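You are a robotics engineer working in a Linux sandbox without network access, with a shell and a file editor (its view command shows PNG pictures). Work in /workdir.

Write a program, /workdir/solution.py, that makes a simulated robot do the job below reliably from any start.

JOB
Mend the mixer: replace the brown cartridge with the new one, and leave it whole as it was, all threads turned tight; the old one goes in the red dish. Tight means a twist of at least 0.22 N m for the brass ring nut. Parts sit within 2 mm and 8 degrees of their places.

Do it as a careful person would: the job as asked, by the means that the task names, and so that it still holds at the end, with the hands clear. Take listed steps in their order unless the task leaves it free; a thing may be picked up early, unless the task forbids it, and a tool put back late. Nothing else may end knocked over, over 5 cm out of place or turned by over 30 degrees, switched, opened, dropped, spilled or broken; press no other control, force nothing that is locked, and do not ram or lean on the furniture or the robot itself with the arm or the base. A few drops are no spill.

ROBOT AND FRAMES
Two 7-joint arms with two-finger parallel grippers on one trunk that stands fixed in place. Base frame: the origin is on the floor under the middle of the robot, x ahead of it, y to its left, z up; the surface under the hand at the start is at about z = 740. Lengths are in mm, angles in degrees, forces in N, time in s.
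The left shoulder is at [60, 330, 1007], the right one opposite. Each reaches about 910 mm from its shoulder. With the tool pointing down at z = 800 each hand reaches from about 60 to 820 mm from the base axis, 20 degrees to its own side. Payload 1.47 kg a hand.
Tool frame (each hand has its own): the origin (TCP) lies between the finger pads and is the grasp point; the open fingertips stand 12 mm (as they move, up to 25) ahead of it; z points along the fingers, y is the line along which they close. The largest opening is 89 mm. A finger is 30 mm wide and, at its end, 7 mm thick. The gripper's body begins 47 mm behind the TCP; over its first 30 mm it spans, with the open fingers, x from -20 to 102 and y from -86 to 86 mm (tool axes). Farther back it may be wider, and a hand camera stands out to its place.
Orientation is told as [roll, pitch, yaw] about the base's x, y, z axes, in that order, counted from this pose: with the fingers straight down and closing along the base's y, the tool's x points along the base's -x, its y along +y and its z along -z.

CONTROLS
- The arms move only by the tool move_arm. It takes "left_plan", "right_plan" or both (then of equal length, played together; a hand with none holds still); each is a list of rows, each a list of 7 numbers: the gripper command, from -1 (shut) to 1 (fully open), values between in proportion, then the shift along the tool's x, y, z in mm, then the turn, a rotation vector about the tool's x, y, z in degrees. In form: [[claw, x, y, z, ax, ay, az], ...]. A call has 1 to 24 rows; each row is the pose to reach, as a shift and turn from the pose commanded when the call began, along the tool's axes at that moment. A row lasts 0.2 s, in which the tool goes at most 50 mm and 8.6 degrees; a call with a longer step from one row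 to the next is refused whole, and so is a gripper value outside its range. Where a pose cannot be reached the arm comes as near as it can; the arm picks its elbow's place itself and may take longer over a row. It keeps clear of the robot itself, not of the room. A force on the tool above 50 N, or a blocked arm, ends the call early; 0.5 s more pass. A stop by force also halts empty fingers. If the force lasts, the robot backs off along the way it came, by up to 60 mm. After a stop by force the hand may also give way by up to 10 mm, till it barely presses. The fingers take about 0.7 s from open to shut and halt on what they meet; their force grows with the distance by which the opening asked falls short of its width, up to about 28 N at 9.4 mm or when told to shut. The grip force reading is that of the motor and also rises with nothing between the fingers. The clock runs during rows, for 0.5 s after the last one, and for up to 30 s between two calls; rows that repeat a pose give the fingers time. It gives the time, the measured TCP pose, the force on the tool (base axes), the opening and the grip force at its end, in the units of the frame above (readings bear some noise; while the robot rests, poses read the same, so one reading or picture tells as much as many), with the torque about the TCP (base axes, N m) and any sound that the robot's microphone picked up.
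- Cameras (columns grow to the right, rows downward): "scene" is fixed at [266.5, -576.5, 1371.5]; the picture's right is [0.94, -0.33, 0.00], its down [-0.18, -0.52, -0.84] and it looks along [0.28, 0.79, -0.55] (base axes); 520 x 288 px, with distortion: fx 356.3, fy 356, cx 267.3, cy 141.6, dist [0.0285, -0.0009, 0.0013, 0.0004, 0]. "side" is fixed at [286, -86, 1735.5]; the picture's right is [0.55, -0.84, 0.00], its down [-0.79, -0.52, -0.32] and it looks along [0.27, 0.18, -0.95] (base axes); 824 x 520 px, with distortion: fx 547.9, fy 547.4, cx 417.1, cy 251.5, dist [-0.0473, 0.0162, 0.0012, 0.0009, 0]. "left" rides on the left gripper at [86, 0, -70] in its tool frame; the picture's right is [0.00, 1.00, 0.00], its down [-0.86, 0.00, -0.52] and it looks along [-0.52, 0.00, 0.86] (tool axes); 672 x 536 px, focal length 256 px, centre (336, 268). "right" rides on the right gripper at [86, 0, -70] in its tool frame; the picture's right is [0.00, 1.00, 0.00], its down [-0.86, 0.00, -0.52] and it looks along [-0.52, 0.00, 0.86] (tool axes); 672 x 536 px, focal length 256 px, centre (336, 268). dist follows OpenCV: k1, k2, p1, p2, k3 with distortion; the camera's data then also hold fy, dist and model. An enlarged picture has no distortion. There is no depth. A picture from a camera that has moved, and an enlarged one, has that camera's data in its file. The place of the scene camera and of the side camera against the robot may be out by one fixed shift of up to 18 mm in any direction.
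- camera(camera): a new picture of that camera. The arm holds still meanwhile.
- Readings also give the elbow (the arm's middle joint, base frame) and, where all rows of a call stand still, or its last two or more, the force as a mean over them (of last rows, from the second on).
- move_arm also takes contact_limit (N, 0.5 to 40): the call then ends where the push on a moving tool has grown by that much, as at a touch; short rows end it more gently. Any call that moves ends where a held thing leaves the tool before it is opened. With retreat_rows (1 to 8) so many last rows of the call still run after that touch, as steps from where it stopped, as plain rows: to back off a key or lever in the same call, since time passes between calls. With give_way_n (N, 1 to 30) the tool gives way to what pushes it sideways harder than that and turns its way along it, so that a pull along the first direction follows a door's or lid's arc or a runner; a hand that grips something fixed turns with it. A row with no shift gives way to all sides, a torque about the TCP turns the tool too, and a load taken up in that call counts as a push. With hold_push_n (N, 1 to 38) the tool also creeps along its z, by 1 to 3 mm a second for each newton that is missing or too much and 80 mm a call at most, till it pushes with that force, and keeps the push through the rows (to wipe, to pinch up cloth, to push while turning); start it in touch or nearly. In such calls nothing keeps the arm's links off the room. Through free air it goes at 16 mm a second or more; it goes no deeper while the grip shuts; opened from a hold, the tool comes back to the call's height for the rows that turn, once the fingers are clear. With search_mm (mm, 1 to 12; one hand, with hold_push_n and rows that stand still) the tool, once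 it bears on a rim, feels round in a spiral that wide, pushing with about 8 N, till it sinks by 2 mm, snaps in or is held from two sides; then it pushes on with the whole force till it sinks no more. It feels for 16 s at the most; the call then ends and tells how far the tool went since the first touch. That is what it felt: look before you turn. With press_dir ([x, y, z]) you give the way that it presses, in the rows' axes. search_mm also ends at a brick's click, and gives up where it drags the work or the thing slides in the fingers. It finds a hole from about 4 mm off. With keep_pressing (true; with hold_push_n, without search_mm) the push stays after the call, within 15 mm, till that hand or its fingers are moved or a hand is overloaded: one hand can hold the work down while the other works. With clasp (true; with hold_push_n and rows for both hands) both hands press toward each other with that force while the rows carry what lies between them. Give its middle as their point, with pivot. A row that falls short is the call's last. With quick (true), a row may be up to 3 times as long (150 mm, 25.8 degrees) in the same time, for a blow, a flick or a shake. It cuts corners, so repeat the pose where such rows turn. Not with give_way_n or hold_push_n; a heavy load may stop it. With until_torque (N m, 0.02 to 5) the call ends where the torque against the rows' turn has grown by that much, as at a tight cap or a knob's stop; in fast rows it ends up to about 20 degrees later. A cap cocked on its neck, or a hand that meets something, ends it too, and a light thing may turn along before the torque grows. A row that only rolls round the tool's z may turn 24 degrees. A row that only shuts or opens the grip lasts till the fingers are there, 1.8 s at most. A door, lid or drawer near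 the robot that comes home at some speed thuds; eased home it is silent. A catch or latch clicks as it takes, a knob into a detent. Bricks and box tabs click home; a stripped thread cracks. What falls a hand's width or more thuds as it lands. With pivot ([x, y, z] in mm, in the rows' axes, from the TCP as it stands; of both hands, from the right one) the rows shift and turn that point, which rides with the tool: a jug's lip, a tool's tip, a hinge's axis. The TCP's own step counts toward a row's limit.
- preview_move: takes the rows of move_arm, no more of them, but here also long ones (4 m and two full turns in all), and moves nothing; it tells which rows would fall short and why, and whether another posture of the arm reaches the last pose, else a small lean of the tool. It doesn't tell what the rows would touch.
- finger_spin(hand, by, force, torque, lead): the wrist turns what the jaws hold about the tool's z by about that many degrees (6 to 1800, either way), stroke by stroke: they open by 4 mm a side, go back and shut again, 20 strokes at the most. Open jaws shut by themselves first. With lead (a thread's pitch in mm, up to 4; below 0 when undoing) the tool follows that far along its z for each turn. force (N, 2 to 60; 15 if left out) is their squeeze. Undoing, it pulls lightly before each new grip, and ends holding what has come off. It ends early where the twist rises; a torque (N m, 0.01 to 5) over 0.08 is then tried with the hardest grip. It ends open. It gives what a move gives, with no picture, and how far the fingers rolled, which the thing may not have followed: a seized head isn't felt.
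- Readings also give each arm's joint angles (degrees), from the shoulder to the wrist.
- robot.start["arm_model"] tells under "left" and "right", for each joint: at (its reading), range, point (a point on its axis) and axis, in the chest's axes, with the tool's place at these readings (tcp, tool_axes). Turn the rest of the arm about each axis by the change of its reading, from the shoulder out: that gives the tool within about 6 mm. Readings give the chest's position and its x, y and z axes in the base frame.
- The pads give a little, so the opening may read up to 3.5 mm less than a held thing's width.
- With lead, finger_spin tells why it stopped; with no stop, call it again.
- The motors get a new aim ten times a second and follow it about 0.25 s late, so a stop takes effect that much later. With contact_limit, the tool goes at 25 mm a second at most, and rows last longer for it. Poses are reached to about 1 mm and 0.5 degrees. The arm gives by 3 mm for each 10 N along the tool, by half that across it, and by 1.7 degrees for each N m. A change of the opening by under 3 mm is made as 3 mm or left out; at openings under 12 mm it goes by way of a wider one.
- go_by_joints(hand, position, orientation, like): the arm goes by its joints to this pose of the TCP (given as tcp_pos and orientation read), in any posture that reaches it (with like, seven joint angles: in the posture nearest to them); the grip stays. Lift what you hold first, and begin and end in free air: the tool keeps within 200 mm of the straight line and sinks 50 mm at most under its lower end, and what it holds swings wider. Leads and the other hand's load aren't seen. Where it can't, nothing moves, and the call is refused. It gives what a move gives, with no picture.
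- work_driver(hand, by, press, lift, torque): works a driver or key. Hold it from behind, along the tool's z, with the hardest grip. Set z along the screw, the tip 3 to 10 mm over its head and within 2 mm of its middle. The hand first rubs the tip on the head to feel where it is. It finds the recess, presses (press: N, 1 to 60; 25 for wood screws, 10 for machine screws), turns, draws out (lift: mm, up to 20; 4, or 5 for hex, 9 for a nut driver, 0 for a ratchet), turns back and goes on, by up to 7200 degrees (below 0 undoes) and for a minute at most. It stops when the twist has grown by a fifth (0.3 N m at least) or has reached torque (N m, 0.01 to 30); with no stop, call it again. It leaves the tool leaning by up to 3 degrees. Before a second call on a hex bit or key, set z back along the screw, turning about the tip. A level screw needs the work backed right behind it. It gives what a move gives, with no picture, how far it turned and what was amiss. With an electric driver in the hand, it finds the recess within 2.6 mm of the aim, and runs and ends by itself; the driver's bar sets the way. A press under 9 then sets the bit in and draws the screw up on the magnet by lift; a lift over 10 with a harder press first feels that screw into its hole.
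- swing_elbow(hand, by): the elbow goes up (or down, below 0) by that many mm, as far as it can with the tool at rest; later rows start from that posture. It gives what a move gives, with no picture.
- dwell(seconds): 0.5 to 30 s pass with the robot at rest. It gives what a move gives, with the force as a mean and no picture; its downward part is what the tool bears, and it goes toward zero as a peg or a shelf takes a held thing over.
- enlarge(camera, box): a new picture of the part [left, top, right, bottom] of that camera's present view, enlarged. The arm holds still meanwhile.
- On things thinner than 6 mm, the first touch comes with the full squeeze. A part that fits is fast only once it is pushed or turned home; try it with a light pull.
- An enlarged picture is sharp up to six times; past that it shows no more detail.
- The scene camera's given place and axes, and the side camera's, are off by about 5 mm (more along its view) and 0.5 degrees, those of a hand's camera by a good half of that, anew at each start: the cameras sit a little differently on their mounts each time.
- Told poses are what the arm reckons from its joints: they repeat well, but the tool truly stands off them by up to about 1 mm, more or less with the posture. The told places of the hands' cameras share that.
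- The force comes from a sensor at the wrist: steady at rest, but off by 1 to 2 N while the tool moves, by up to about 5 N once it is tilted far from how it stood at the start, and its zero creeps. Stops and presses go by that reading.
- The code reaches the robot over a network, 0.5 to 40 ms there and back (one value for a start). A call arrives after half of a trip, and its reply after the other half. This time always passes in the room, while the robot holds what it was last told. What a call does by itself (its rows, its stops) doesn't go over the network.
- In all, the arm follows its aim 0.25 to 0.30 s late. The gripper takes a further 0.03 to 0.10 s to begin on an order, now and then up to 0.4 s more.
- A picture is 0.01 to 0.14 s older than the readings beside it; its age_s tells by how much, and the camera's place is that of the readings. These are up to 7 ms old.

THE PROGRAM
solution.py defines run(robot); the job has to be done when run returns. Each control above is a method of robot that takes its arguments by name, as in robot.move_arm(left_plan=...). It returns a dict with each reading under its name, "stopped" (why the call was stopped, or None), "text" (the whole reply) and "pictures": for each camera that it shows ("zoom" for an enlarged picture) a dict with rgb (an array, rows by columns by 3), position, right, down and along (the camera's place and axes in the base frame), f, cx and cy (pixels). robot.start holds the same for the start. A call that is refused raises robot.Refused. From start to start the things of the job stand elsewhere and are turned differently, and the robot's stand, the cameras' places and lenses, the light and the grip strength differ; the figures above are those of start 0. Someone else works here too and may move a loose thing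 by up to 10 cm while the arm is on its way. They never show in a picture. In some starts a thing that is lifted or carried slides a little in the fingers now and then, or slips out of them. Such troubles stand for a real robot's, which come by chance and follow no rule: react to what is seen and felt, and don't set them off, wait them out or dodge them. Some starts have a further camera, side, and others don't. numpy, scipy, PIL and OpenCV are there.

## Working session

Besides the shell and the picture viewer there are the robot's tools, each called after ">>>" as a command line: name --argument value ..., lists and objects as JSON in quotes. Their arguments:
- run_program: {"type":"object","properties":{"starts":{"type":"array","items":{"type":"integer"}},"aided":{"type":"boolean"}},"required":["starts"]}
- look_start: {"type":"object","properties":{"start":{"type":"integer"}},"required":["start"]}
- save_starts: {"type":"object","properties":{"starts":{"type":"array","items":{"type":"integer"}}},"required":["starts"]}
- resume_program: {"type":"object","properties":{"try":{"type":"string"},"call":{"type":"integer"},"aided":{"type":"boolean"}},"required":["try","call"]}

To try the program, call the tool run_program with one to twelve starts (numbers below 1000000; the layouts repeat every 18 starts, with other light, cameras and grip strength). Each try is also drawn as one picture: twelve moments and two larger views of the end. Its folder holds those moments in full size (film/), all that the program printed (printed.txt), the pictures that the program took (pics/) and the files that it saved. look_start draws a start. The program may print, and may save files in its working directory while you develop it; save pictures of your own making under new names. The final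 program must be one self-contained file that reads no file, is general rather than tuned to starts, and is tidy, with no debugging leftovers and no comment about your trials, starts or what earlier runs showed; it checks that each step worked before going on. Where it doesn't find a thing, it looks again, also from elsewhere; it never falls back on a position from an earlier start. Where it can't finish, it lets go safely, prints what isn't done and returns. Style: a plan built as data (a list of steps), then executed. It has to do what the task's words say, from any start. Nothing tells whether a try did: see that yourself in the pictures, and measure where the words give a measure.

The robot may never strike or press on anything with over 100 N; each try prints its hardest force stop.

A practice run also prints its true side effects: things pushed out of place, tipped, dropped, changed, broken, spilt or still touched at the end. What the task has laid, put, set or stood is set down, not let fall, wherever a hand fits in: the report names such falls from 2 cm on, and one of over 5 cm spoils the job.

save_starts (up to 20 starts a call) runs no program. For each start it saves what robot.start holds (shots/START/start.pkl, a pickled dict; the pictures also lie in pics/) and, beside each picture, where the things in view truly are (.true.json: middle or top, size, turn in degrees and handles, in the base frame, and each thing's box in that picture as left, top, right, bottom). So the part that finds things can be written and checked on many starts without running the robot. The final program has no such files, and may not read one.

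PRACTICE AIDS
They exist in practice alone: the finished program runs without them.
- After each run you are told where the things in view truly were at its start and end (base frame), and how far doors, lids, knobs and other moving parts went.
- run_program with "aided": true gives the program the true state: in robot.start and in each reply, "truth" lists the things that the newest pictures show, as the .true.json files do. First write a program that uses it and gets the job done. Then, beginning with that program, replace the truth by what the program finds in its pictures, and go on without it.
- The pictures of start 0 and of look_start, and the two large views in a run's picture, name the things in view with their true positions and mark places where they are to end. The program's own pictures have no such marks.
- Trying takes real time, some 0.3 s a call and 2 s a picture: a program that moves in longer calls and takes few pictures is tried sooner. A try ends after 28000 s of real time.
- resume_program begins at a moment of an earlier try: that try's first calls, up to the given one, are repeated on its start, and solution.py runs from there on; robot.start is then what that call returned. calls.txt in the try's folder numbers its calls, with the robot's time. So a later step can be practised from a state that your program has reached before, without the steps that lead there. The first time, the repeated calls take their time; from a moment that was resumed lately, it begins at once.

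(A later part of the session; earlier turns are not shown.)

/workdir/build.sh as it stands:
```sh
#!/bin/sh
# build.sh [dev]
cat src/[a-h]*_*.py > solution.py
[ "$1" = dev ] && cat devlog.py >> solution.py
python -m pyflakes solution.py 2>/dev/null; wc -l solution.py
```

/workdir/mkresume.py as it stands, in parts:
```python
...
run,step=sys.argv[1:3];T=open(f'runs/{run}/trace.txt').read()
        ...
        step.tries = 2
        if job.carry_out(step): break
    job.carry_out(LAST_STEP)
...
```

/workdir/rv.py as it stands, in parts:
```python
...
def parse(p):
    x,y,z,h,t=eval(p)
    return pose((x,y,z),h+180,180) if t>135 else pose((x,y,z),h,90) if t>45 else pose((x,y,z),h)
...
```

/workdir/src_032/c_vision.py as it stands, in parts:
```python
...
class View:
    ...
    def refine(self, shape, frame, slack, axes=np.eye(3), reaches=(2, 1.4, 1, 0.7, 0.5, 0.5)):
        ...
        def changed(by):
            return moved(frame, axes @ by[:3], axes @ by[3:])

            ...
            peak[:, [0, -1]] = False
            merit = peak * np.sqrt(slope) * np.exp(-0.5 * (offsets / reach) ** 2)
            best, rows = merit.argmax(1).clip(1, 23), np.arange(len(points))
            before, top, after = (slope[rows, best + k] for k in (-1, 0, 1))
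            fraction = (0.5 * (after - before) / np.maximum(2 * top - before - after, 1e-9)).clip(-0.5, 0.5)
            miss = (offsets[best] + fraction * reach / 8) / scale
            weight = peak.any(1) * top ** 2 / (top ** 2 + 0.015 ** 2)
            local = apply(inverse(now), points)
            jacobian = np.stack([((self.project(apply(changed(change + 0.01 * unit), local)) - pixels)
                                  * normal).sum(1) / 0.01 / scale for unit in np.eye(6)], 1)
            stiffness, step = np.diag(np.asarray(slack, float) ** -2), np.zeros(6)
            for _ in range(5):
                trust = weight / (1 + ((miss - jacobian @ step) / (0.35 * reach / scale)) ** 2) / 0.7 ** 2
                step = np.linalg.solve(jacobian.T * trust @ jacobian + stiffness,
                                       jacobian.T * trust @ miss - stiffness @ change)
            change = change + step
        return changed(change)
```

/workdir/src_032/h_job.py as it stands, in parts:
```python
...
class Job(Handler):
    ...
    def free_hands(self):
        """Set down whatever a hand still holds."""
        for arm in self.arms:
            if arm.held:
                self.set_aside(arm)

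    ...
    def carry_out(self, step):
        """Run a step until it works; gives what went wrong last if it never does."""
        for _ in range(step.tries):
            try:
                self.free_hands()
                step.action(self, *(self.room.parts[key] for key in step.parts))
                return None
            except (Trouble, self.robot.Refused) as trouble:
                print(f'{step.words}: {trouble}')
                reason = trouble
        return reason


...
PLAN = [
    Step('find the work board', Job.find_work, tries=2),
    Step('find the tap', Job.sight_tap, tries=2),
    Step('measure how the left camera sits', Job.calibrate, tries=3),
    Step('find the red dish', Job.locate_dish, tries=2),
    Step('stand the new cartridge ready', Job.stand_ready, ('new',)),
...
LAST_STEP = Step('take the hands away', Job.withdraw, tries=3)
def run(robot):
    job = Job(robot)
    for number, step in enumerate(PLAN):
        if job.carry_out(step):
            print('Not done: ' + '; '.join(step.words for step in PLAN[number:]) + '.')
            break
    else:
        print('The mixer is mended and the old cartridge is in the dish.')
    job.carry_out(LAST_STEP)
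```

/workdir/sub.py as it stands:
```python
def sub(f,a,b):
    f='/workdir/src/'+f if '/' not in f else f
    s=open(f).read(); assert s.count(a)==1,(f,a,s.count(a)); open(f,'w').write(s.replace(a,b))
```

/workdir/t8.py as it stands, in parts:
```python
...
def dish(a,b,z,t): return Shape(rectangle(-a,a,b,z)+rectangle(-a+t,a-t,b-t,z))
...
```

```bash
cd /workdir; grep -v "find_flat\|settle\|turn_nut" runs/033_start99/trace.txt | awk '/carry_out\(set the new/,/carry_out\(screw/' | cut -c1-210
```

```text
 161  317.0 carry_out(set the new cartridge in)
 161  317.0   locate(new cartridge)
 161  317.0   inspect_tap()
 162  320.5     travel(left, T[627.4, 90.4, 940.0, 2.1, 0.0, 0.0], 89.00) -> None at T[627.3, 89.4, 940.4, 2.1, 0.0, 0.0] w 88.7 F [0.2, -0.4, 0.3] tw 0.01 poppop
 164  320.5     find_on_tap(None, P[627.4, 89.1, 857.0, -180.0, 0.0]) -> (0.85, P[626.8, 90.0, 857.0, -180.0, 0.0])
 164  320.5   = inspect_tap -> 
 164  320.5   locate(new cartridge)
 164  320.5   choose(new cartridge, list1) -> Move(9 left hold P[0.0, 0.0, 66.4, 60.0, 180.0] -> P[626.8, 90.0, 819.0, -180.0, 0.0])
 164  320.5   pick(new cartridge, Move(9 left hold P[0.0, 0.0, 66.4, 60.0, 180.0] -> P[626.8, 90.0, 819.0, -180.0, 0.0]))
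 165  324.3     travel(left, T[532.6, 219.6, 864.3, 18.2, 0.0, 0.0], 46.00) -> None at T[533.2, 218.8, 865.8, 17.9, 0.1, 0.4] w 46.1 F [0.4, -0.6, 0.5] tw 0.01 poppop
 166  324.3     find_part(new cartridge, P[532.6, 219.6, 748.9, 138.2, 0.0]) -> (0.75, P[531.5, 222.1, 748.7, 134.6, 0.0])
 168  328.1     touch(left, T[531.5, 222.1, 815.1, 14.6, 0.0, 0.0], 5, 5) -> False at T[531.4, 222.9, 815.5, 14.6, -0.2, -0.3] w 46.1 F [-0.1, -0.4, 0.2] tw 0.01 poppop
 169  328.1     find_part(new cartridge, P[531.5, 222.1, 748.7, 134.6, 0.0]) -> (0.75, P[531.9, 222.1, 748.4, 134.3, 0.0])
 172  331.5     grip(left, 0) -> None at T[532.2, 221.7, 815.9, 14.2, -0.1, 0.2] w 23.6 F [0.5, -0.3, 2.7] tw 0.00 poppop
 172  331.5     lift(left, new cartridge, 35.00)
 173  333.8       touch(left, T[531.9, 222.1, 849.8, 14.3, 0.0, 0.0], 9, 4) -> False at T[531.8, 222.1, 850.1, 14.2, 0.0, 0.3] w 13.6 F [0.4, -0.3, -0.4] tw 0.00 poppop
 174  334.8       grip(left, 0) -> None at T[531.7, 222.2, 849.7, 14.2, 0.0, 0.3] w 13.6 F [0.5, -0.3, -0.6] tw 0.00 poppop
 175  334.8       find_in_hand(P[531.3, 222.7, 782.2, 134.3, 0.1]) -> (0.75, P[531.5, 222.8, 754.9, 133.4, 0.6]) cpu 13.5
 175  334.8       look_in_hand(left) -> True hold P[-0.4, -0.7, 94.8, 60.8, 179.5] cpu 13.6
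 175  334.8     = lift -> True
 175  334.8   = pick -> True
 175  334.8   insert(left)
 175  334.8   !! insert: Trouble('the new cartridge has slid too far in the fingers')
 175  334.8   put(left)
 175  334.8     parking(new cartridge) -> list288
 177  351.2     grip(left, 0) -> None at T[532.9, 218.6, 879.1, 20.7, 0.2, 0.2] w 13.6 F [0.0, -0.3, -0.5] tw 0.00 poppop
 177  351.2     travel(left, T[533.5, 219.4, 878.8, 20.8, 0.5, -0.1]) -> None at T[532.9, 218.6, 879.1, 20.7, 0.2, 0.2] w 13.6 F [0.0, -0.3, -0.5] tw 0.00 poppop
 178  351.2     find_in_hand(P[532.4, 218.9, 784.3, 139.9, 0.4]) -> (0.73, P[532.6, 218.9, 784.0, 138.0, 0.3])
 178  351.2     look_in_hand(left) -> True hold P[-0.2, -0.5, 95.1, 62.7, 179.6]
 178  351.2     parking(new cartridge) -> list288
 180  357.6     touch(left, T[533.2, 219.3, 833.1, 22.7, 0.4, -0.0], 3, 2.50) -> True at T[533.3, 218.3, 843.8, 22.4, 0.1, 0.2] w 13.6 F [0.5, 0.0, 0.2] tw 0.01 poppop
 181  358.6     grip(left, 0) -> None at T[533.3, 218.3, 843.8, 22.4, 0.1, 0.2] w 13.6 F [0.4, -0.1, 0.6] tw 0.01 poppop
 181  358.6     lower(left, T[533.2, 219.3, 844.1, 22.7, 0.4, -0.0], 4) -> -0.34 at T[533.3, 218.3, 843.8, 22.4, 0.1, 0.2] w 13.6 F [0.4, -0.1, 0.6] tw 0.01 poppop
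 181  358.6     release(left, P[532.7, 219.1, 749.0, 140.0, 0.0])
 182  359.9       grip(left, 46.00) -> None at T[533.3, 218.3, 843.8, 22.4, 0.1, 0.1] w 46.4 F [0.2, -0.1, 0.3] tw 0.01 poppop
 184  361.1     find_part(new cartridge, P[532.7, 219.1, 749.0, 140.0, 0.0]) -> (0.74, P[532.3, 218.3, 748.9, 142.4, 0.0])
 184  361.1   = put -> True
 184  361.1   locate(new cartridge)
 184  361.1   inspect_tap()
 185  364.2     travel(left, T[626.8, 90.0, 940.0, 2.0, 0.0, 0.0], 89.00) -> None at T[626.8, 90.3, 939.5, 2.0, 0.2, 0.3] w 88.7 F [0.0, -0.2, 0.4] tw 0.00 poppop
 187  364.2     find_on_tap(None, P[627.6, 89.4, 857.0, -180.0, 0.0]) -> (0.86, P[627.1, 90.2, 857.0, -180.0, 0.0])
 187  364.2   = inspect_tap -> 
 187  364.2   locate(new cartridge)
 187  364.2   choose(new cartridge, list1) -> Move(9 left hold P[0.0, -0.0, 66.4, 60.0, 180.0] -> P[627.1, 90.2, 819.0, -180.0, 0.0])
 187  364.2   pick(new cartridge, Move(9 left hold P[0.0, -0.0, 66.4, 60.0, 180.0] -> P[627.1, 90.2, 819.0, -180.0, 0.0]))
 188  368.1     travel(left, T[532.3, 218.3, 864.3, 22.4, 0.0, 0.0], 46.00) -> None at T[531.6, 219.4, 863.8, 22.6, 0.1, -0.1] w 45.6 F [0.0, -0.5, 0.4] tw 0.01 poppop
 189  368.1     find_part(new cartridge, P[532.3, 218.3, 748.9, 142.4, 0.0]) -> (0.75, P[532.5, 218.7, 748.7, 141.3, 0.0])
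 191  372.0     touch(left, T[532.5, 218.7, 815.1, 21.3, 0.0, 0.0], 5, 5) -> False at T[533.0, 218.3, 814.9, 21.3, -0.1, 0.4] w 45.6 F [0.2, -0.6, 0.4] tw 0.01 poppop
 192  372.0     find_part(new cartridge, P[532.5, 218.7, 748.7, 141.3, 0.0]) -> (0.76, P[532.4, 218.8, 748.3, 143.4, 0.0])
 195  375.3     grip(left, 0) -> None at T[532.2, 218.3, 814.7, 23.6, -0.1, 0.1] w 23.6 F [-0.1, -0.2, 0.8] tw 0.01 poppop
 195  375.3     lift(left, new cartridge, 35.00)
 196  377.6       touch(left, T[532.4, 218.8, 849.7, 23.4, 0.0, 0.0], 9, 4) -> False at T[532.6, 217.6, 849.6, 23.6, -0.1, 0.1] w 23.6 F [-0.2, -0.1, -0.3] tw 0.01 poppop
 197  377.6       find_in_hand(P[532.8, 218.1, 783.2, 143.4, 0.0]) -> (0.71, P[533.3, 218.4, 783.3, 142.5, 0.4])
 197  377.6       look_in_hand(left) -> True hold P[0.3, 0.7, 66.3, 61.1, 179.8]
 197  377.6     = lift -> True
 197  377.6   = pick -> True
 197  377.6   insert(left)
 198  382.9     travel(left, T[626.8, 89.5, 938.3, 61.1, 0.1, -0.2]) -> None at T[626.6, 89.0, 937.6, 61.2, 0.1, -0.3] w 23.6 F [0.3, -0.6, -0.3] tw 0.01 poppop
 199  382.9     find_in_hand(P[627.0, 89.6, 871.3, -179.9, 0.1]) -> (0.76, P[626.8, 89.5, 871.2, 179.0, 0.2])
 199  382.9     look_in_hand(left) -> True hold P[0.3, 0.7, 66.4, 62.2, 179.7]
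 202  387.6     touch(left, T[626.8, 89.4, 917.4, 62.2, -0.1, -0.3], 5, 4) -> False at T[626.6, 89.0, 917.5, 62.2, -0.4, -0.1] w 23.6 F [0.2, -0.6, -0.1] tw 0.00 poppop
 204  392.2     touch(left, T[626.8, 89.4, 874.4, 62.2, -0.1, -0.3], 3, 2.50) -> True at T[626.8, 89.6, 884.7, 62.2, -0.3, -0.1] w 23.6 F [0.5, -0.7, 0.8] tw 0.01 poppop
 204  392.2     lower(left, T[626.8, 89.4, 885.4, 62.2, -0.1, -0.3], 2.20) -> -0.66 at T[626.8, 89.6, 884.7, 62.2, -0.3, -0.1] w 23.6 F [0.5, -0.7, 0.8] tw 0.01 poppop
 204  392.2     release(left, P[627.1, 90.2, 819.0, -180.0, 0.0])
 205  393.6       grip(left, 46.00) -> None at T[626.8, 89.6, 884.8, 62.2, -0.4, -0.1] w 45.6 F [0.3, -0.7, 0.5] tw 0.01 poppop
 206  394.7   inspect_tap()
 207  398.5     travel(left, T[627.1, 90.2, 940.0, 2.1, 0.0, 0.0], 89.00) -> None at T[627.3, 90.0, 939.6, 2.1, -0.1, 0.0] w 88.4 F [0.1, -0.4, 0.4] tw 0.01 poppop
 209  398.5     find_on_tap(new cartridge, P[627.6, 89.5, 857.0, -180.0, 0.0]) -> (0.79, P[627.3, 90.0, 819.0, -176.6, 0.0])
 209  398.5   = inspect_tap -> 
 209  398.5 carry_out(screw the ring nut tight)
```

```bash
cd /workdir; awk '$1>=350 && $1<=364' runs/033_start102/trace.txt | cut -c1-210; echo; awk '$1>=298 && $1<=310' runs/033_start104/trace.txt | cut -c1-210; echo;  grep -v "find_flat\|settle\|turn_nut" runs/033_start98/trace.txt | awk '$1>=84 && $1<=125' | cut -c1-210
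```

```text
 350  666.2   touch(left, T[628.9, -10.3, 898.1, -5.9, 0.0, 0.0], 3, 2.50) -> True at T[628.7, -10.5, 903.6, -6.1, 0.1, 0.0] w 28.6 F [0.9, 0.1, 0.5] tw -0.02 
 357  672.1   HEARD snap
 358  673.3   STOP stopped in row 4 (left hand): the held thing left the tool; the commanded pose is now the measured one
 358  673.3   inspect_tap()
 359  675.1     travel(left, T[628.5, -9.8, 940.0, -5.9, 0.0, 0.0], 89.00) -> None at T[628.3, -9.4, 940.3, -5.9, 0.1, -0.2] w 88.7 F [1.2, -0.1, -0.1] tw -0.01 snap
 360  675.1     find_flat(BLOCK, P[628.5, -9.8, 857.0, 179.6, 0.0], 12, 6) -> (0.85, P[627.4, -10.0, 857.0, 179.6, 0.0])
 361  675.1     find_on_tap(dome, P[627.4, -10.0, 857.0, 179.6, 0.0]) -> (0.80, P[628.4, -9.7, 857.0, 179.6, 0.0])
 361  675.1   = inspect_tap -> 
 361  675.1 carry_out(snap the lever on)
 361  675.1   locate(lever)
 361  675.1   inspect_tap()
 362  676.3     travel(left, T[628.4, -9.7, 940.0, -5.9, 0.0, 0.0], 89.00) -> None at T[628.3, -9.4, 940.3, -5.9, 0.1, -0.2] w 88.7 F [1.2, -0.2, -0.2] tw -0.01 snap
 363  676.3     find_flat(BLOCK, P[628.4, -9.7, 857.0, 179.6, 0.0], 12, 6) -> (0.85, P[627.3, -10.0, 857.0, 179.6, 0.0])
 364  676.3     find_on_tap(dome, P[627.3, -10.0, 857.0, 179.6, 0.0]) -> (0.80, P[628.4, -9.7, 856.9, 179.6, 0.0])
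 364  676.3   = inspect_tap -> 
 364  676.3   locate(lever)
 364  676.3   choose(lever, list1) -> Move(2 left hold P[-0.0, -0.0, 28.2, 30.0, 180.0] -> P[628.4, -9.7, 879.0, -179.3, 0.0])
 364  676.3   pick(lever, Move(2 left hold P[-0.0, -0.0, 28.2, 30.0, 180.0] -> P[628.4, -9.7, 879.0, -179.3, 0.0]))

 298  571.0   touch(left, T[628.2, 89.7, 898.1, 2.1, 0.0, 0.0], 3, 2.50) -> True at T[628.8, 89.4, 903.6, 2.2, -0.1, -0.1] w 28.4 F [0.3, 0.3, 0.9] tw 0.01 
 304  575.9   HEARD snap
 305  577.0   STOP stopped in row 4 (left hand): the held thing left the tool; the commanded pose is now the measured one
 305  577.0   inspect_tap()
 306  578.8     travel(left, T[628.2, 89.7, 940.0, 2.1, 0.0, 0.0], 89.00) -> None at T[628.7, 89.0, 940.6, 2.3, 0.1, -0.1] w 88.8 F [0.3, 0.2, -0.1] tw 0.01 snap
 307  578.8     find_flat(BLOCK, P[628.2, 89.7, 857.0, 179.6, 0.0], 12, 6) -> (0.86, P[628.1, 89.2, 857.0, 179.5, 0.0])
 308  578.8     find_on_tap(dome, P[628.1, 89.2, 857.0, 179.5, 0.0]) -> (0.81, P[628.2, 89.5, 857.0, 179.5, 0.0])
 308  578.8   = inspect_tap -> 
 308  578.8 carry_out(snap the lever on)
 308  578.8   locate(lever)
 308  578.8   inspect_tap()
 309  580.6     travel(left, T[628.2, 89.5, 940.0, 2.1, 0.0, 0.0], 89.00) -> None at T[628.6, 89.1, 940.5, 2.3, 0.1, -0.1] w 88.8 F [0.3, 0.0, -0.2] tw 0.02 snap
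 310  580.6     find_flat(BLOCK, P[628.2, 89.5, 857.0, 179.5, 0.0], 12, 6) -> (0.86, P[628.1, 89.1, 857.0, 179.5, 0.0])

  84  201.8     travel(left, T[527.3, 189.9, 938.8, 29.9, 0.0, -0.0], 66.80) -> None at T[526.1, 191.0, 939.1, 29.6, -0.1, -0.2] w 66.8 F [-0.1, -0.3, 0.2] tw 0.00 
  86  204.5     touch(left, T[527.3, 189.9, 906.3, 29.9, 0.0, -0.0], 5, 5) -> False at T[527.2, 189.5, 905.9, 30.1, -0.1, -0.1] w 66.8 F [-0.3, -0.2, 0.3] tw 0.00 
  87  205.9     grip(left, 0) -> None at T[527.2, 190.2, 906.1, 30.2, -0.1, -0.1] w 44.4 F [-1.4, 2.1, 0.8] tw -0.03 
  87  205.9     lift(left, lever, 30.95)
  88  208.2       HEARD pop
  88  208.2       touch(left, T[527.3, 189.9, 937.2, 29.9, 0.0, -0.0], 16, 4) -> False at T[527.1, 188.7, 938.0, 30.1, -0.1, -0.2] w 45.2 F [-0.5, -0.9, 0.9] tw -0.01 pop
  89  208.2       find_in_hand(P[527.2, 188.4, 909.9, 179.8, 0.1]) -> (0.76, P[529.3, 189.2, 899.4, 166.5, 34.0]) cpu 13.7
  89  208.2       look_in_hand(left) -> True hold T[-16.0, -11.6, 33.2, -140.8, 33.8, 2.4] cpu 13.7
  89  208.2     = lift -> True
  89  208.2   = pick -> True
  89  208.2   put(left)
  89  208.2     parking(lever) -> list300
  90  227.1     HEARD thud
  90  227.1     STOP stopped in row 24 (left hand): the held thing left the tool; the commanded pose is now the measured one
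  91  228.1     grip(left, 0) -> None at T[427.2, 383.5, 817.4, 99.3, 34.1, 2.4] w 0.0 F [-1.1, 0.0, -0.2] tw 0.07 popthud
  92  229.4     grip(left, 44.80) -> None at T[427.2, 383.5, 817.4, 99.3, 34.1, 2.4] w 45.2 F [-0.9, -0.1, -0.3] tw 0.06 popthud
  92  229.4     !! travel: Trouble('the lever slipped out of the fingers')
  92  229.4   !! put: Trouble('the lever slipped out of the fingers')
  92  229.4   locate(lever)
  93  234.2     travel(left, T[429.3, 363.6, 959.0, 35.2, 0.0, 0.0], 89.00) -> None at T[429.7, 363.4, 959.4, 35.4, -0.2, 0.1] w 88.4 F [-0.2, -0.5, 0.1] tw 0.00 popthud
  94  234.2     candidates(lever, list1, [429.3, 363.6, 769.0]) -> list5
  95  234.2     find_part(lever, P[495.3, 337.6, 749.0, 179.9, 0.0]) -> (0.00, P[495.2, 336.7, 749.1, -125.7, 0.0])
  95  234.2     find_part(lever, P[495.3, 337.6, 775.0, -0.1, 180.0]) -> (0.76, P[494.9, 336.8, 775.0, -118.5, 180.0])
  95  234.2 carry_out(pull off the dome)
  95  234.2   locate(dome)
  95  234.2   locate(dome)
  95  234.2   parking(dome) -> list288
  95  234.2   choose(dome, list288) -> Move(20 left hold P[0.0, 0.0, 28.4, 45.0, 180.0] -> P[580.9, 65.0, 749.0, 180.0, 0.0])
  95  234.2   pick(dome, Move(20 left hold P[0.0, 0.0, 28.4, 45.0, 180.0] -> P[580.9, 65.0, 749.0, 180.0, 0.0]))
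  95  234.2     inspect_tap()
  96  240.1       travel(left, T[527.3, 189.9, 940.0, 8.3, 0.0, 0.0], 89.00) -> None at T[527.5, 189.9, 940.0, 8.2, -0.1, -0.0] w 88.4 F [-0.4, 0.1, 0.3] tw 0.00 popthud
  98  240.1       find_on_tap(dome, P[526.9, 189.4, 857.0, 180.0, 0.0]) -> (0.82, P[527.1, 189.8, 857.0, 180.0, 0.0])
  98  240.1     = inspect_tap -> 
  99  243.1     travel(left, T[527.1, 189.8, 938.4, 45.0, 0.0, 0.0], 69.20) -> None at T[527.5, 189.9, 938.9, 45.1, -0.1, -0.0] w 69.6 F [0.0, -0.3, 0.1] tw 0.00 popthud
 100  245.8     touch(left, T[527.1, 189.8, 885.4, 45.0, 0.0, 0.0], 5, 5) -> False at T[527.3, 189.2, 885.2, 45.0, -0.1, 0.1] w 69.6 F [-0.1, -0.5, 0.2] tw 0.00 popthud
 101  247.2     HEARD pop
 101  247.2     grip(left, 0) -> None at T[527.2, 189.3, 885.3, 45.1, -0.1, 0.1] w 48.8 F [0.2, -0.1, 0.4] tw -0.01 popthudpop
 101  247.2     lift(left, dome, 52.02)
 102  250.5       touch(left, T[527.1, 189.8, 937.4, 45.0, 0.0, 0.0], 16, 4) -> False at T[527.2, 189.4, 937.4, 45.0, -0.1, 0.1] w 48.8 F [0.3, -0.1, -0.1] tw 0.00 popthudpop
 103  250.5       find_in_hand(P[527.1, 189.9, 909.1, 179.9, 0.0]) -> (0.75, P[527.7, 189.9, 908.7, 179.9, 0.2])
 103  250.5       look_in_hand(left) -> True hold P[0.5, 0.6, 28.7, 45.1, 179.7]
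 103  250.5     = lift -> True
 103  250.5   = pick -> True
 103  250.5   put(left)
 103  250.5     parking(dome) -> list288
 104  254.5     travel(left, T[580.4, 64.5, 812.7, 45.1, -0.1, 0.2]) -> None at T[581.1, 64.6, 811.9, 45.1, 0.0, 0.1] w 48.8 F [0.0, -0.1, -0.1] tw -0.01 popthudpop
 105  254.5     find_in_hand(P[581.6, 65.1, 783.2, 180.0, 0.2]) -> (0.79, P[581.5, 65.0, 783.4, 180.0, 0.3])
 105  254.5     look_in_hand(left) -> True hold P[0.4, 0.5, 28.5, 45.1, 179.7]
 105  254.5     parking(dome) -> list288
 107  259.7     touch(left, P[580.4, 64.5, 766.5, -134.9, 179.7], 3, 2.50) -> True at T[581.1, 64.9, 777.2, 45.1, -0.1, 0.1] w 48.8 F [0.2, -0.3, 0.5] tw 0.00 popthudpop
 107  259.7     lower(left, T[580.4, 64.5, 777.5, 45.1, -0.2, 0.2], 4) -> -0.34 at T[581.1, 64.9, 777.2, 45.1, -0.1, 0.1] w 48.8 F [0.2, -0.3, 0.5] tw 0.00 popthudpop
 107  259.7     release(left, P[580.9, 65.0, 749.0, 180.0, 0.0])
 108  260.8       grip(left, 69.20) -> None at T[581.1, 64.9, 777.2, 45.1, -0.1, 0.1] w 68.8 F [0.4, -0.4, 0.1] tw 0.00 popthudpop
 110  261.8     find_part(dome, P[580.9, 65.0, 749.0, 180.0, 0.0]) -> (0.92, P[581.2, 65.3, 749.0, 180.0, 0.0])
 110  261.8   = put -> True
 110  261.8   locate(dome)
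 110  261.8 carry_out(unscrew the ring nut)
 110  261.8   locate(ring nut)
 110  261.8   locate(ring nut)
 110  261.8   parking(ring nut) -> list288
 110  261.8   choose(ring nut, list288) -> Move(26 left hold P[0.0, -0.0, 35.0, 180.0, 180.0] -> P[579.6, 440.0, 748.9, 180.0, 0.0])
 110  261.8   pick(ring nut, Move(26 left hold P[0.0, -0.0, 35.0, 180.0, 180.0] -> P[579.6, 440.0, 748.9, 180.0, 0.0]))
 110  261.8     inspect_tap()
 111  265.4       travel(left, T[527.1, 189.8, 940.0, 8.3, 0.0, 0.0], 89.00) -> None at T[526.3, 188.3, 940.5, 8.3, -0.1, 0.4] w 88.8 F [0.2, -0.3, 0.0] tw -0.01 popthudpop
 113  265.4       find_on_tap(ring nut, P[526.8, 189.3, 857.0, 180.0, 0.0]) -> (0.78, P[527.3, 189.8, 848.1, 179.5, 0.0])
 113  265.4     = inspect_tap -> 
 115  273.0     travel(left, T[527.3, 189.8, 938.6, 179.5, -0.0, 0.0], 60.60) -> None at T[526.7, 189.3, 939.2, 179.6, 0.0, -0.3] w 60.8 F [0.1, -0.1, 0.2] tw 0.00 popthudpop
 116  276.0     touch(left, T[527.3, 189.8, 883.1, 179.5, -0.0, 0.0], 5, 5) -> False at T[526.7, 188.6, 883.8, 179.6, 0.0, -0.3] w 60.8 F [-0.3, 0.1, 0.2] tw -0.01 popthudpop
 120  279.5     grip(left, 0) -> None at T[527.7, 190.1, 883.6, 179.2, 0.1, 0.1] w 38.4 F [1.1, 1.8, 0.1] tw -0.06 popthudpop
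 120  279.5     unscrew(ring nut)
 121  280.7       grip(left, 52.60) -> None at T[527.3, 189.3, 883.5, 179.2, 0.1, 0.1] w 52.8 F [0.1, 0.0, 0.4] tw -0.01 popthudpop
 125  286.2       grip(left, 0) -> None at T[527.3, 190.0, 884.2, -0.7, -0.1, -0.1] w 38.4 F [-1.5, 1.8, 0.8] tw -0.08 popthudpop
 125  286.2       regrip_nut(ring nut, 30) -> 0.00 at T[527.3, 190.0, 884.2, -0.7, -0.1, -0.1] w 38.4 F [-1.5, 1.8, 0.8] tw -0.08 popthudpop
```

```bash
cd /workdir; grep -v "find_flat\|settle\|turn_nut" runs/033_start98/trace.txt | awk '/carry_out\(snap the lever/,/carry_out\(see that/' | cut -c1-230
```

```text
 324  632.1 carry_out(snap the lever on)
 324  632.1   locate(lever)
 324  632.1   inspect_tap()
 325  633.9     travel(left, T[527.7, 189.8, 940.0, 8.3, 0.0, 0.0], 89.00) -> None at T[527.4, 190.8, 939.6, 8.2, 0.2, -0.1] w 88.4 F [-0.2, 0.1, 0.2] tw 0.00 snap
 327  633.9     find_on_tap(dome, P[527.4, 189.4, 857.0, 179.7, 0.0]) -> (0.81, P[527.7, 190.0, 856.9, 179.7, 0.0])
 327  633.9   = inspect_tap -> 
 327  633.9   locate(lever)
 327  633.9   choose(lever, list1) -> None
 327  633.9   parking(lever) -> list300
 327  633.9   choose(lever, list300) -> None
 327  633.9   parking(lever) -> list300
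 327  633.9   turning_places(lever, 1) -> list300
 327  633.9   choose(lever, list300) -> None
 327  633.9   turning_places(lever, 2) -> list42
 327  633.9   choose(lever, list42) -> Move(105 left hold P[-0.0, 0.0, -2.2, -150.0, 0.0] -> P[579.9, 365.0, 775.0, 120.0, 180.0])
 327  633.9   pick(lever, Move(105 left hold P[-0.0, 0.0, -2.2, -150.0, 0.0] -> P[579.9, 365.0, 775.0, 120.0, 180.0]))
 329  645.2     travel(left, T[494.9, 336.8, 812.7, -148.5, 0.0, 0.0], 66.80) -> None at T[494.1, 337.1, 812.5, -148.6, -0.1, 0.2] w 66.4 F [-0.1, 0.0, 0.3] tw 0.00 snap
 330  645.2     find_part(lever, P[494.9, 336.8, 775.0, -118.5, 180.0]) -> (0.70, P[494.9, 336.6, 774.8, -118.0, 180.0])
 330  645.2     find_part(lever, P[494.9, 336.8, 749.0, 61.5, 0.0]) -> (0.00, P[495.0, 336.5, 749.4, -112.4, 0.0])
 332  649.2     touch(left, T[494.9, 336.6, 777.0, -148.0, 0.0, 0.0], 5, 5) -> False at T[494.8, 336.8, 776.9, -147.8, 0.0, -0.1] w 66.4 F [-0.6, 0.1, 0.1] tw 0.00 snap
 333  649.2     find_part(lever, P[494.9, 336.6, 774.8, -118.0, 180.0]) -> (0.79, P[494.8, 336.5, 774.5, -117.9, 180.0])
 334  651.3     grip(left, 0) -> None at T[494.8, 336.8, 777.2, -147.8, 0.0, -0.1] w 44.4 F [-0.6, -0.1, 0.3] tw 0.00 snap
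 334  651.3     lift(left, lever, 35.00)
 335  653.6       touch(left, T[494.9, 336.6, 812.0, -148.0, 0.0, 0.0], 16, 4) -> False at T[494.9, 337.2, 812.0, -147.8, 0.0, -0.1] w 44.4 F [-0.6, 0.0, -0.8] tw 0.00 snap
 336  653.6       find_in_hand(T[494.9, 336.9, 809.3, 62.1, 0.0, 0.0]) -> (0.75, T[494.3, 336.8, 809.1, 73.6, -0.3, -0.2])
 336  653.6       look_in_hand(left) -> True hold P[-0.5, -0.4, -2.9, -138.6, 0.4]
 336  653.6     = lift -> True
 336  653.6   = pick -> True
 336  653.6   put(left)
 338  660.6     travel(left, T[579.8, 364.3, 812.9, 78.6, -0.4, -0.0]) -> None at T[579.8, 364.4, 812.7, 78.9, -0.3, 0.2] w 44.4 F [-0.2, -0.2, -0.5] tw 0.00 snap
 339  660.6     find_in_hand(T[579.9, 365.1, 809.8, -59.7, 0.1, -0.2]) -> (0.73, T[579.9, 365.3, 809.6, -53.9, 0.1, 0.1])
 339  660.6     look_in_hand(left) -> True hold P[-0.7, -0.6, -3.1, -132.8, 0.2]
 341  666.2     touch(left, P[579.7, 364.1, 767.1, -107.2, 179.8], 3, 2.50) -> True at T[579.8, 364.5, 777.3, 73.2, -0.2, 0.2] w 44.4 F [-0.3, 0.4, 0.3] tw -0.01 snap
 341  666.2     lower(left, T[579.7, 364.1, 778.1, 72.8, -0.1, 0.2], 4) -> -0.76 at T[579.8, 364.5, 777.3, 73.2, -0.2, 0.2] w 44.4 F [-0.3, 0.4, 0.3] tw -0.01 snap
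 341  666.2     release(left, P[579.9, 365.0, 775.0, 120.0, 180.0])
 342  667.6       grip(left, 66.80) -> None at T[579.8, 364.4, 777.3, 73.2, -0.2, 0.2] w 66.4 F [-0.2, 0.1, 0.4] tw 0.00 snap
 344  668.5     find_part(lever, P[579.9, 365.0, 775.0, 120.0, 180.0]) -> (0.80, P[579.6, 364.8, 774.7, 106.1, 180.0])
 344  668.5   = put -> True
 344  668.5   locate(lever)
 344  668.5   locate(lever)
 344  668.5   choose(lever, list1) -> None
 344  668.5   parking(lever) -> list300
 344  668.5   choose(lever, list300) -> None
 344  668.5   parking(lever) -> list300
 344  668.5   turning_places(lever, 1) -> list300
 344  668.5   choose(lever, list300) -> Move(157 left hold P[72.7, 0.0, 1.4, -180.0, 75.0] -> P[446.8, 364.6, 766.2, 180.0, 50.0])
 344  668.5   pick(lever, Move(157 left hold P[72.7, 0.0, 1.4, -180.0, 75.0] -> P[446.8, 364.6, 766.2, 180.0, 50.0]))
 345  675.9     travel(left, P[559.4, 434.6, 808.8, -73.9, 105.0], 42.00) -> None at P[559.1, 434.9, 808.4, -73.9, 105.1] w 41.6 F [-2.5, 0.3, -0.7] tw 0.29 snap
 346  675.9     find_part(lever, P[579.6, 364.8, 774.7, 106.1, 180.0]) -> (0.90, P[580.3, 362.8, 774.6, 105.0, 180.0])
 348  679.4     touch(left, P[561.6, 432.9, 773.2, -75.0, 105.0], 5, 5) -> False at P[561.8, 432.7, 773.4, -75.2, 105.2] w 41.6 F [-2.1, 0.5, -0.5] tw 0.22 snap
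 349  679.4     find_part(lever, P[580.3, 362.8, 774.6, 105.0, 180.0]) -> (0.89, P[580.2, 362.7, 774.4, 104.3, 180.0])
 351  682.1     grip(left, 0) -> None at P[562.5, 433.0, 772.8, -75.6, 104.8] w 20.0 F [-2.4, 0.3, -0.7] tw 0.32 snap
 351  682.1     lift(left, lever, 35.00)
 352  684.4       touch(left, P[562.2, 433.1, 808.0, -75.7, 105.0], 16, 4) -> False at P[562.2, 433.6, 808.3, -75.7, 104.9] w 20.0 F [-2.6, 0.3, -1.9] tw 0.29 snap
 353  684.4       find_in_hand(T[579.8, 363.3, 809.8, -75.8, 0.1, -0.0]) -> (0.90, T[579.9, 362.8, 809.5, -76.4, 0.0, 0.2])
 353  684.4       look_in_hand(left) -> True hold P[73.0, -0.5, 1.3, 179.3, 75.1]
 353  684.4     = lift -> True
 353  684.4   = pick -> True
 353  684.4   put(left)
 354  688.9     STOP stopped in row 16 (left hand): the held thing left the tool; the commanded pose is now the measured one
 355  689.8     grip(left, 0) -> None at T[527.0, 400.3, 858.1, 144.7, 7.5, 39.9] w 0.0 F [-0.7, -0.6, -1.0] tw 0.01 snap
 356  691.2     grip(left, 20.00) -> None at T[527.0, 400.3, 858.1, 144.7, 7.5, 39.9] w 20.0 F [-0.5, -0.7, -1.1] tw -0.02 snap
 356  691.2     !! travel: Trouble('the lever slipped out of the fingers')
 356  691.2   !! put: Trouble('the lever slipped out of the fingers')
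 356  691.2   locate(lever)
 358  697.9     travel(left, T[522.7, 347.9, 959.0, 32.2, 0.0, 0.0], 89.00) -> None at T[522.8, 348.2, 958.6, 32.2, -0.2, 0.0] w 88.8 F [-0.1, 0.1, 0.1] tw 0.00 snap
 359  697.9     candidates(lever, list1, [522.7, 347.9, 769.0]) -> list5
 360  697.9     find_part(lever, P[482.7, 415.9, 749.0, 179.7, 0.0]) -> (0.00, P[483.5, 417.4, 749.2, 98.2, 0.0])
 360  697.9     find_part(lever, P[482.7, 415.9, 775.0, -0.3, 180.0]) -> (0.89, P[483.4, 417.2, 774.9, 95.4, 180.0])
 360  697.9   inspect_tap()
 361  703.0     travel(left, T[527.7, 190.0, 940.0, 8.3, 0.0, 0.0], 89.00) -> None at T[528.1, 189.8, 939.9, 8.5, -0.1, 0.1] w 88.8 F [0.0, 0.2, 0.6] tw 0.00 snap
 363  703.0     find_on_tap(dome, P[527.6, 189.6, 857.0, 179.7, 0.0]) -> (0.82, P[527.7, 189.9, 856.9, 179.7, 0.0])
 363  703.0   = inspect_tap -> 
 363  703.0   locate(lever)
 363  703.0   choose(lever, list1) -> None
 363  703.0   parking(lever) -> list300
 363  703.0   choose(lever, list300) -> None
 363  703.0   parking(lever) -> list300
 363  703.0   turning_places(lever, 1) -> list300
 363  703.0   choose(lever, list300) -> Move(157 left hold P[72.7, 0.0, 1.4, -180.0, 75.0] -> P[446.8, 364.6, 766.2, 180.0, 50.0])
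 363  703.0   pick(lever, Move(157 left hold P[72.7, 0.0, 1.4, -180.0, 75.0] -> P[446.8, 364.6, 766.2, 180.0, 50.0]))
 365  712.3     travel(left, P[476.5, 489.5, 809.0, -84.6, 105.0], 42.00) -> None at P[476.7, 489.4, 808.8, -84.5, 105.0] w 41.6 F [-2.2, 0.0, -0.9] tw 0.26 snap
 366  712.3     find_part(lever, P[483.4, 417.2, 774.9, 95.4, 180.0]) -> (0.94, P[483.3, 415.4, 774.7, 94.8, 180.0])
 368  715.8     touch(left, P[477.3, 487.8, 773.2, -85.2, 105.0], 5, 5) -> False at P[476.9, 487.9, 773.1, -85.0, 104.9] w 41.6 F [-2.5, 0.0, -1.1] tw 0.31 snap
 369  715.8     find_part(lever, P[483.3, 415.4, 774.7, 94.8, 180.0]) -> (0.92, P[483.3, 414.8, 774.7, 94.8, 180.0])
 371  718.9     grip(left, 0) -> None at P[477.2, 487.1, 773.3, -85.4, 105.0] w 20.0 F [-2.6, -0.2, -1.1] tw 0.27 snap
 371  718.9     lift(left, lever, 35.00)
 372  721.3       touch(left, P[477.2, 487.2, 808.2, -85.2, 105.0], 16, 4) -> False at P[477.1, 487.0, 807.9, -85.5, 105.1] w 20.0 F [-1.6, -0.3, -2.0] tw 0.18 snap
 373  721.3       find_in_hand(T[483.1, 414.6, 809.1, -85.3, 0.1, -0.0]) -> (0.96, T[483.1, 414.7, 809.0, -85.0, -0.0, 0.0])
 373  721.3       look_in_hand(left) -> True hold P[72.5, 0.3, 1.1, -179.5, 74.9]
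 373  721.3     = lift -> True
 373  721.3   = pick -> True
 373  721.3   put(left)
 375  729.6     travel(left, T[492.6, 364.9, 857.5, 179.5, -55.1, 0.9]) -> None at T[492.0, 364.5, 857.1, 179.3, -55.2, 0.8] w 20.0 F [0.9, -1.4, -3.6] tw -0.20 snap
 376  729.6     find_in_hand(P[446.1, 364.5, 800.9, 179.8, 49.9]) -> (0.92, P[445.1, 364.4, 800.7, 179.8, 50.2])
 376  729.6     look_in_hand(left) -> True hold P[73.3, 0.4, 0.0, -179.5, 74.6]
 378  735.0     touch(left, T[494.0, 365.0, 811.4, 179.4, -55.4, 1.0], 3, 2.50) -> True at T[493.8, 365.3, 821.8, 179.3, -55.3, 0.9] w 20.0 F [0.8, -1.2, -3.0] tw -0.22 snap
 378  735.0     lower(left, T[494.0, 365.0, 822.4, 179.4, -55.4, 1.0], 4) -> -0.61 at T[493.8, 365.3, 821.8, 179.3, -55.3, 0.9] w 20.0 F [0.8, -1.2, -3.0] tw -0.22 snap
 378  735.0     release(left, P[454.9, 364.6, 749.0, 0.0, 0.0])
 379  736.4       grip(left, 42.00) -> None at T[493.8, 365.3, 821.8, 179.3, -55.3, 0.9] w 42.4 F [0.8, -1.3, -2.6] tw -0.19 snap
 381  737.3     find_part(lever, P[454.9, 364.6, 749.0, 0.0, 0.0]) -> (0.78, P[456.6, 364.9, 749.0, 0.3, 0.0])
 381  737.3   = put -> True
 381  737.3   locate(lever)
 381  737.3   locate(lever)
 381  737.3   choose(lever, list1) -> Move(34 left hold P[-0.0, -0.0, 28.2, 15.0, 180.0] -> P[527.7, 189.9, 879.0, 178.2, 0.0])
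 381  737.3   pick(lever, Move(34 left hold P[-0.0, -0.0, 28.2, 15.0, 180.0] -> P[527.7, 189.9, 879.0, 178.2, 0.0]))
 382  741.5     travel(left, T[456.6, 364.9, 812.7, -164.7, 0.0, 0.0], 66.80) -> None at T[456.1, 364.6, 813.2, -164.6, -0.3, -0.1] w 67.2 F [-0.6, 0.4, 0.3] tw 0.00 snap
 383  741.5     find_part(lever, P[456.6, 364.9, 749.0, 0.3, 0.0]) -> (0.79, P[457.3, 365.2, 749.1, 0.7, 0.0])
 385  745.1     touch(left, T[457.3, 365.2, 777.3, -164.3, 0.0, 0.0], 5, 5) -> False at T[457.9, 364.7, 777.5, -164.6, 0.2, -0.1] w 67.2 F [0.0, 0.0, 0.2] tw 0.00 snap
 386  745.1     find_part(lever, P[457.3, 365.2, 749.1, 0.7, 0.0]) -> (0.82, P[457.7, 365.1, 749.1, 0.4, 0.0])
 387  747.7     grip(left, 0) -> None at T[457.9, 364.9, 777.8, -164.6, 0.2, -0.2] w 44.4 F [-0.1, 0.0, 0.4] tw 0.00 snap
 387  747.7     lift(left, lever, 35.00)
 388  750.0       touch(left, T[457.3, 365.2, 812.3, -164.3, 0.0, 0.0], 16, 4) -> False at T[457.8, 365.5, 812.4, -164.6, 0.2, -0.1] w 44.4 F [-0.1, 0.0, -1.0] tw -0.01 snap
 389  750.0       find_in_hand(P[457.6, 365.6, 783.7, 0.4, 0.1]) -> (0.83, P[457.0, 365.3, 783.4, 0.1, 0.6])
 389  750.0       look_in_hand(left) -> True hold P[0.5, 0.1, 29.0, 15.3, 179.2]
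 389  750.0     = lift -> True
 389  750.0   = pick -> True
 389  750.0   insert(left)
 391  759.6     travel(left, T[527.2, 189.8, 938.0, 13.6, 0.8, -0.1]) -> None at T[526.7, 189.6, 938.0, 13.6, 0.4, -0.1] w 44.4 F [0.2, 0.4, -1.0] tw -0.01 snap
 392  759.6     find_in_hand(P[527.4, 189.7, 909.0, 178.3, 0.4]) -> (0.70, P[527.0, 189.6, 909.3, 178.3, 0.2])
 392  759.6     look_in_hand(left) -> True hold P[0.3, -0.0, 28.7, 15.3, 179.4]
 394  762.9     touch(left, T[527.4, 189.9, 921.7, 13.5, 0.5, -0.3], 5, 4) -> False at T[526.6, 189.8, 922.1, 13.6, 0.4, 0.0] w 44.4 F [0.1, 0.4, -0.9] tw 0.00 snap
 399  767.9     touch(left, T[527.4, 189.9, 896.7, 13.5, 0.5, -0.3], 3, 2.50) -> True at T[527.5, 189.7, 908.1, 13.6, 0.4, -0.1] w 44.4 F [-0.5, 0.2, 0.5] tw 0.00 snap
 399  767.9     lower(left, T[527.4, 189.9, 907.7, 13.5, 0.5, -0.3], 2.20) -> 0.36 at T[527.5, 189.7, 908.1, 13.6, 0.4, -0.1] w 44.4 F [-0.5, 0.2, 0.5] tw 0.00 snap
 399  767.9     release(left, P[527.7, 189.9, 879.0, 178.2, 0.0])
 400  769.0       grip(left, 66.80) -> None at T[527.4, 189.7, 908.0, 13.6, 0.4, -0.1] w 66.8 F [-0.3, 0.1, 0.1] tw -0.01 snap
 401  769.9   inspect_tap()
 402  772.2     travel(left, T[527.7, 189.9, 940.0, 8.3, 0.0, 0.0], 89.00) -> None at T[527.9, 190.4, 940.1, 8.3, 0.3, -0.2] w 88.8 F [-0.2, -0.1, 0.4] tw -0.01 snap
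 404  772.2     find_on_tap(lever, P[527.6, 189.8, 857.0, 179.7, 0.0]) -> (0.78, P[528.0, 190.0, 879.0, 178.7, 0.0])
 404  772.2   = inspect_tap -> 
 405  774.3   grip(left, 0) -> None at T[527.8, 190.4, 940.2, 8.3, 0.3, -0.2] w 0.0 F [-0.3, -0.1, 0.3] tw -0.01 snap
 407  776.9   touch(left, T[527.9, 189.5, 925.4, 8.3, 0.0, 0.0], 3, 2.50) -> True at T[527.8, 190.2, 930.5, 8.3, 0.3, -0.2] w 0.0 F [-0.3, 0.4, 1.4] tw -0.01 
 413  781.3   HEARD snap
 414  782.5   inspect_tap()
 415  784.7     travel(left, T[528.0, 190.0, 940.0, 8.4, 0.0, 0.0], 89.00) -> None at T[527.6, 189.7, 939.7, 8.2, -0.1, -0.0] w 88.8 F [-0.3, 0.1, 0.2] tw -0.01 snap
 417  784.7     find_on_tap(lever, P[527.6, 189.4, 857.0, 179.7, 0.0]) -> (0.78, P[528.0, 189.8, 878.0, 178.6, 0.0])
 417  784.7   = inspect_tap -> 
 417  784.7 carry_out(see that the old cartridge is in the dish)
```

```bash
cd /workdir; python - <<'E'
from sub import sub
sub('h_job.py','''        """Run a step until it works; gives what went wrong last if it never does."""
        for _ in range(step.tries):
            try:
                self.free_hands()
                step.action(self, *(self.room.parts[key] for key in step.parts))
                return None
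            except (Trouble, self.robot.Refused) as trouble:
                print(f'{step.words}: {trouble}')
                reason = trouble
        return reason
''','''        """Run a step, and again after a mishap; tells whether it worked in the end."""
        for _ in range(step.tries):
            try:
                self.free_hands()
                step.action(self, *(self.room.parts[key] for key in step.parts))
                return True
            except (Trouble, self.robot.Refused) as trouble:
                print(f'{step.words}: {trouble}')
        return False
''')
sub('h_job.py','''    for number, step in enumerate(PLAN):
        if job.carry_out(step):
            print('Not done: ' + '; '.join(step.words for step in PLAN[number:]) + '.')
            break
    else:
        print('The mixer is mended and the old cartridge is in the dish.')
    job.carry_out(LAST_STEP)
''','''    undone = list(itertools.dropwhile(job.carry_out, PLAN))
    if not job.carry_out(LAST_STEP):
        undone.append(LAST_STEP)
    if undone:
        print('Not done: ' + '; '.join(step.words for step in undone) + '.')
    else:
        print('The mixer is mended and the old cartridge is in the dish.')
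''')
sub('c_vision.py','''changed(change + 0.01 * unit), local)) - pixels)
                                  * normal).sum(1) / 0.01 / scale for unit in np.eye(6)], 1)''','''changed(change + 0.01 * axis), local)) - pixels)
                                  * normal).sum(1) / 0.01 / scale for axis in np.eye(6)], 1)''')
E
grep -n "carry_out" *.py | grep -v "^solution" ; sed -i 's/if job.carry_out(step): break/if not job.carry_out(step): break/' mkresume.py; ./build.sh; python -m pycodestyle --max-line-length=120 solution.py 2>&1 | head; grep -nP "^\s*$" solution.py | awk -F: '{if($1==p+1 && p==q+1)print "3 blank lines at",$1; q=p; p=$1}'; grep -n "[ \t]$" solution.py | grep " $" | head; cat mock.py | head -30
```

```text
devlog.py:43:for _c, _enter, _names in ((Job, 1, 'carry_out unperch unwind shove pick put insert unscrew locate inspect_tap lift release'),
mkresume.py:18:        if job.carry_out(step): break
mkresume.py:19:    job.carry_out(LAST_STEP)
1928 solution.py
python3.13: No module named pycodestyle
import os,sys,time
exec(open("lib.py").read())
G=globals()
class Refused(Exception): pass
class Mock:
    Refused=Refused
    def __init__(s,st,new=None,dish=None):
        s.start=dict(common.start(st));T=common.truth(st);ax=T['chrome dome cover']['centre']
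        s.tap=pose((ax[0],ax[1],RIM),180);s.board=s.tap@pose((22,0,BOARD-RIM))
        s.dish=pose((ax[0]-52,ax[1]-212,BOARD),0) if dish is None else dish
        R=Room();s.P={p.name:raised(s.tap,p.kind.seat) for p in R.parts.values()};s.K={p.name:p.kind for p in R.parts.values()}
        t=T['new cartridge'];c=np.array(t['centre'],float)
        if t['tilt']>45:
            a={4:0,8:5,17:-19}[st];s.P['new cartridge']=pose(c-level(a,38),a,90)@pose(yaw=100);s.P['new cartridge'][2,3]=TABLE+17.5
        else: s.P['new cartridge']=truth_frame(t)
        if new is not None: s.P['new cartridge']=new
        s.room=R;R.tap,R.board,R.dish=s.tap,s.board,s.dish
        s.arm={k:Arm(s,k) for k in('left','right')};s.cmd={k:a.tool for k,a in s.arm.items()};s.w={k:89. for k in s.arm};s.held={k:None for k in s.arm}
        s.wr={k:a.wrist for k,a in s.arm.items()};s.t=0;s.turned=0;s.notes=[];s.picks=0;s.push=0;s.intent=None
    def rep(s,stopped=None,heard=None):
        r={'stopped':stopped,'t':s.t}
        if heard: r['heard']=heard
        for k in s.arm:
            r[k+'_tcp_pos']=place_of(s.cmd[k]).tolist();r[k+'_orientation']=tool_angles(s.cmd[k])[::-1].tolist();r[k+'_width']=s.w[k]
            r[k+'_ft_force']=[0,0,0];r[k+'_ft_torque']=[0,0,max(0,-s.turned)*.03*(s.held[k] is not None and 'nut' in s.held[k][0])];r[k+'_joint angles']=[0]*6+[s.wr[k]-176]
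        return r
    def move_arm(s,left_plan=None,right_plan=None,contact_limit=None,until_torque=None):
        k='left' if left_plan else 'right';rows=left_plan or right_plan;assert len(rows)<=24
        base=prev=s.cmd[k];s.t+=.5
        for r in rows:
```

```bash
cd /workdir; timeout 560 python mock.py 0 4 2>&1 | tail -12; grep -n "^def \|^class \|^[A-Z_]* = " solution.py | wc -l; python - <<'E'
import re,ast
src=open('/workdir/solution.py').read()
tree=ast.parse(src)
names=[n.name for n in ast.walk(tree) if isinstance(n,(ast.FunctionDef,ast.ClassDef))]
for n in tree.body:
    if isinstance(n,ast.Assign):
        for t in n.targets:
            names+= [x.id for x in ast.walk(t) if isinstance(x,ast.Name)]
for n in set(names):
    if len(re.findall(r'\b'+n+r'\b',src))<2: print('unused',n)
E
```

```text
The mixer is mended and the old cartridge is in the dish.
0 t 414 cpu 8 picks 6 []
The mixer is mended and the old cartridge is in the dish.
4 t 501 cpu 14 picks 8 []
137
```

```bash
cd /workdir; ./build.sh; cp solution.py solution_034.py; rm -rf src_032; cp -r src src_034
```

```text
1928 solution.py
```

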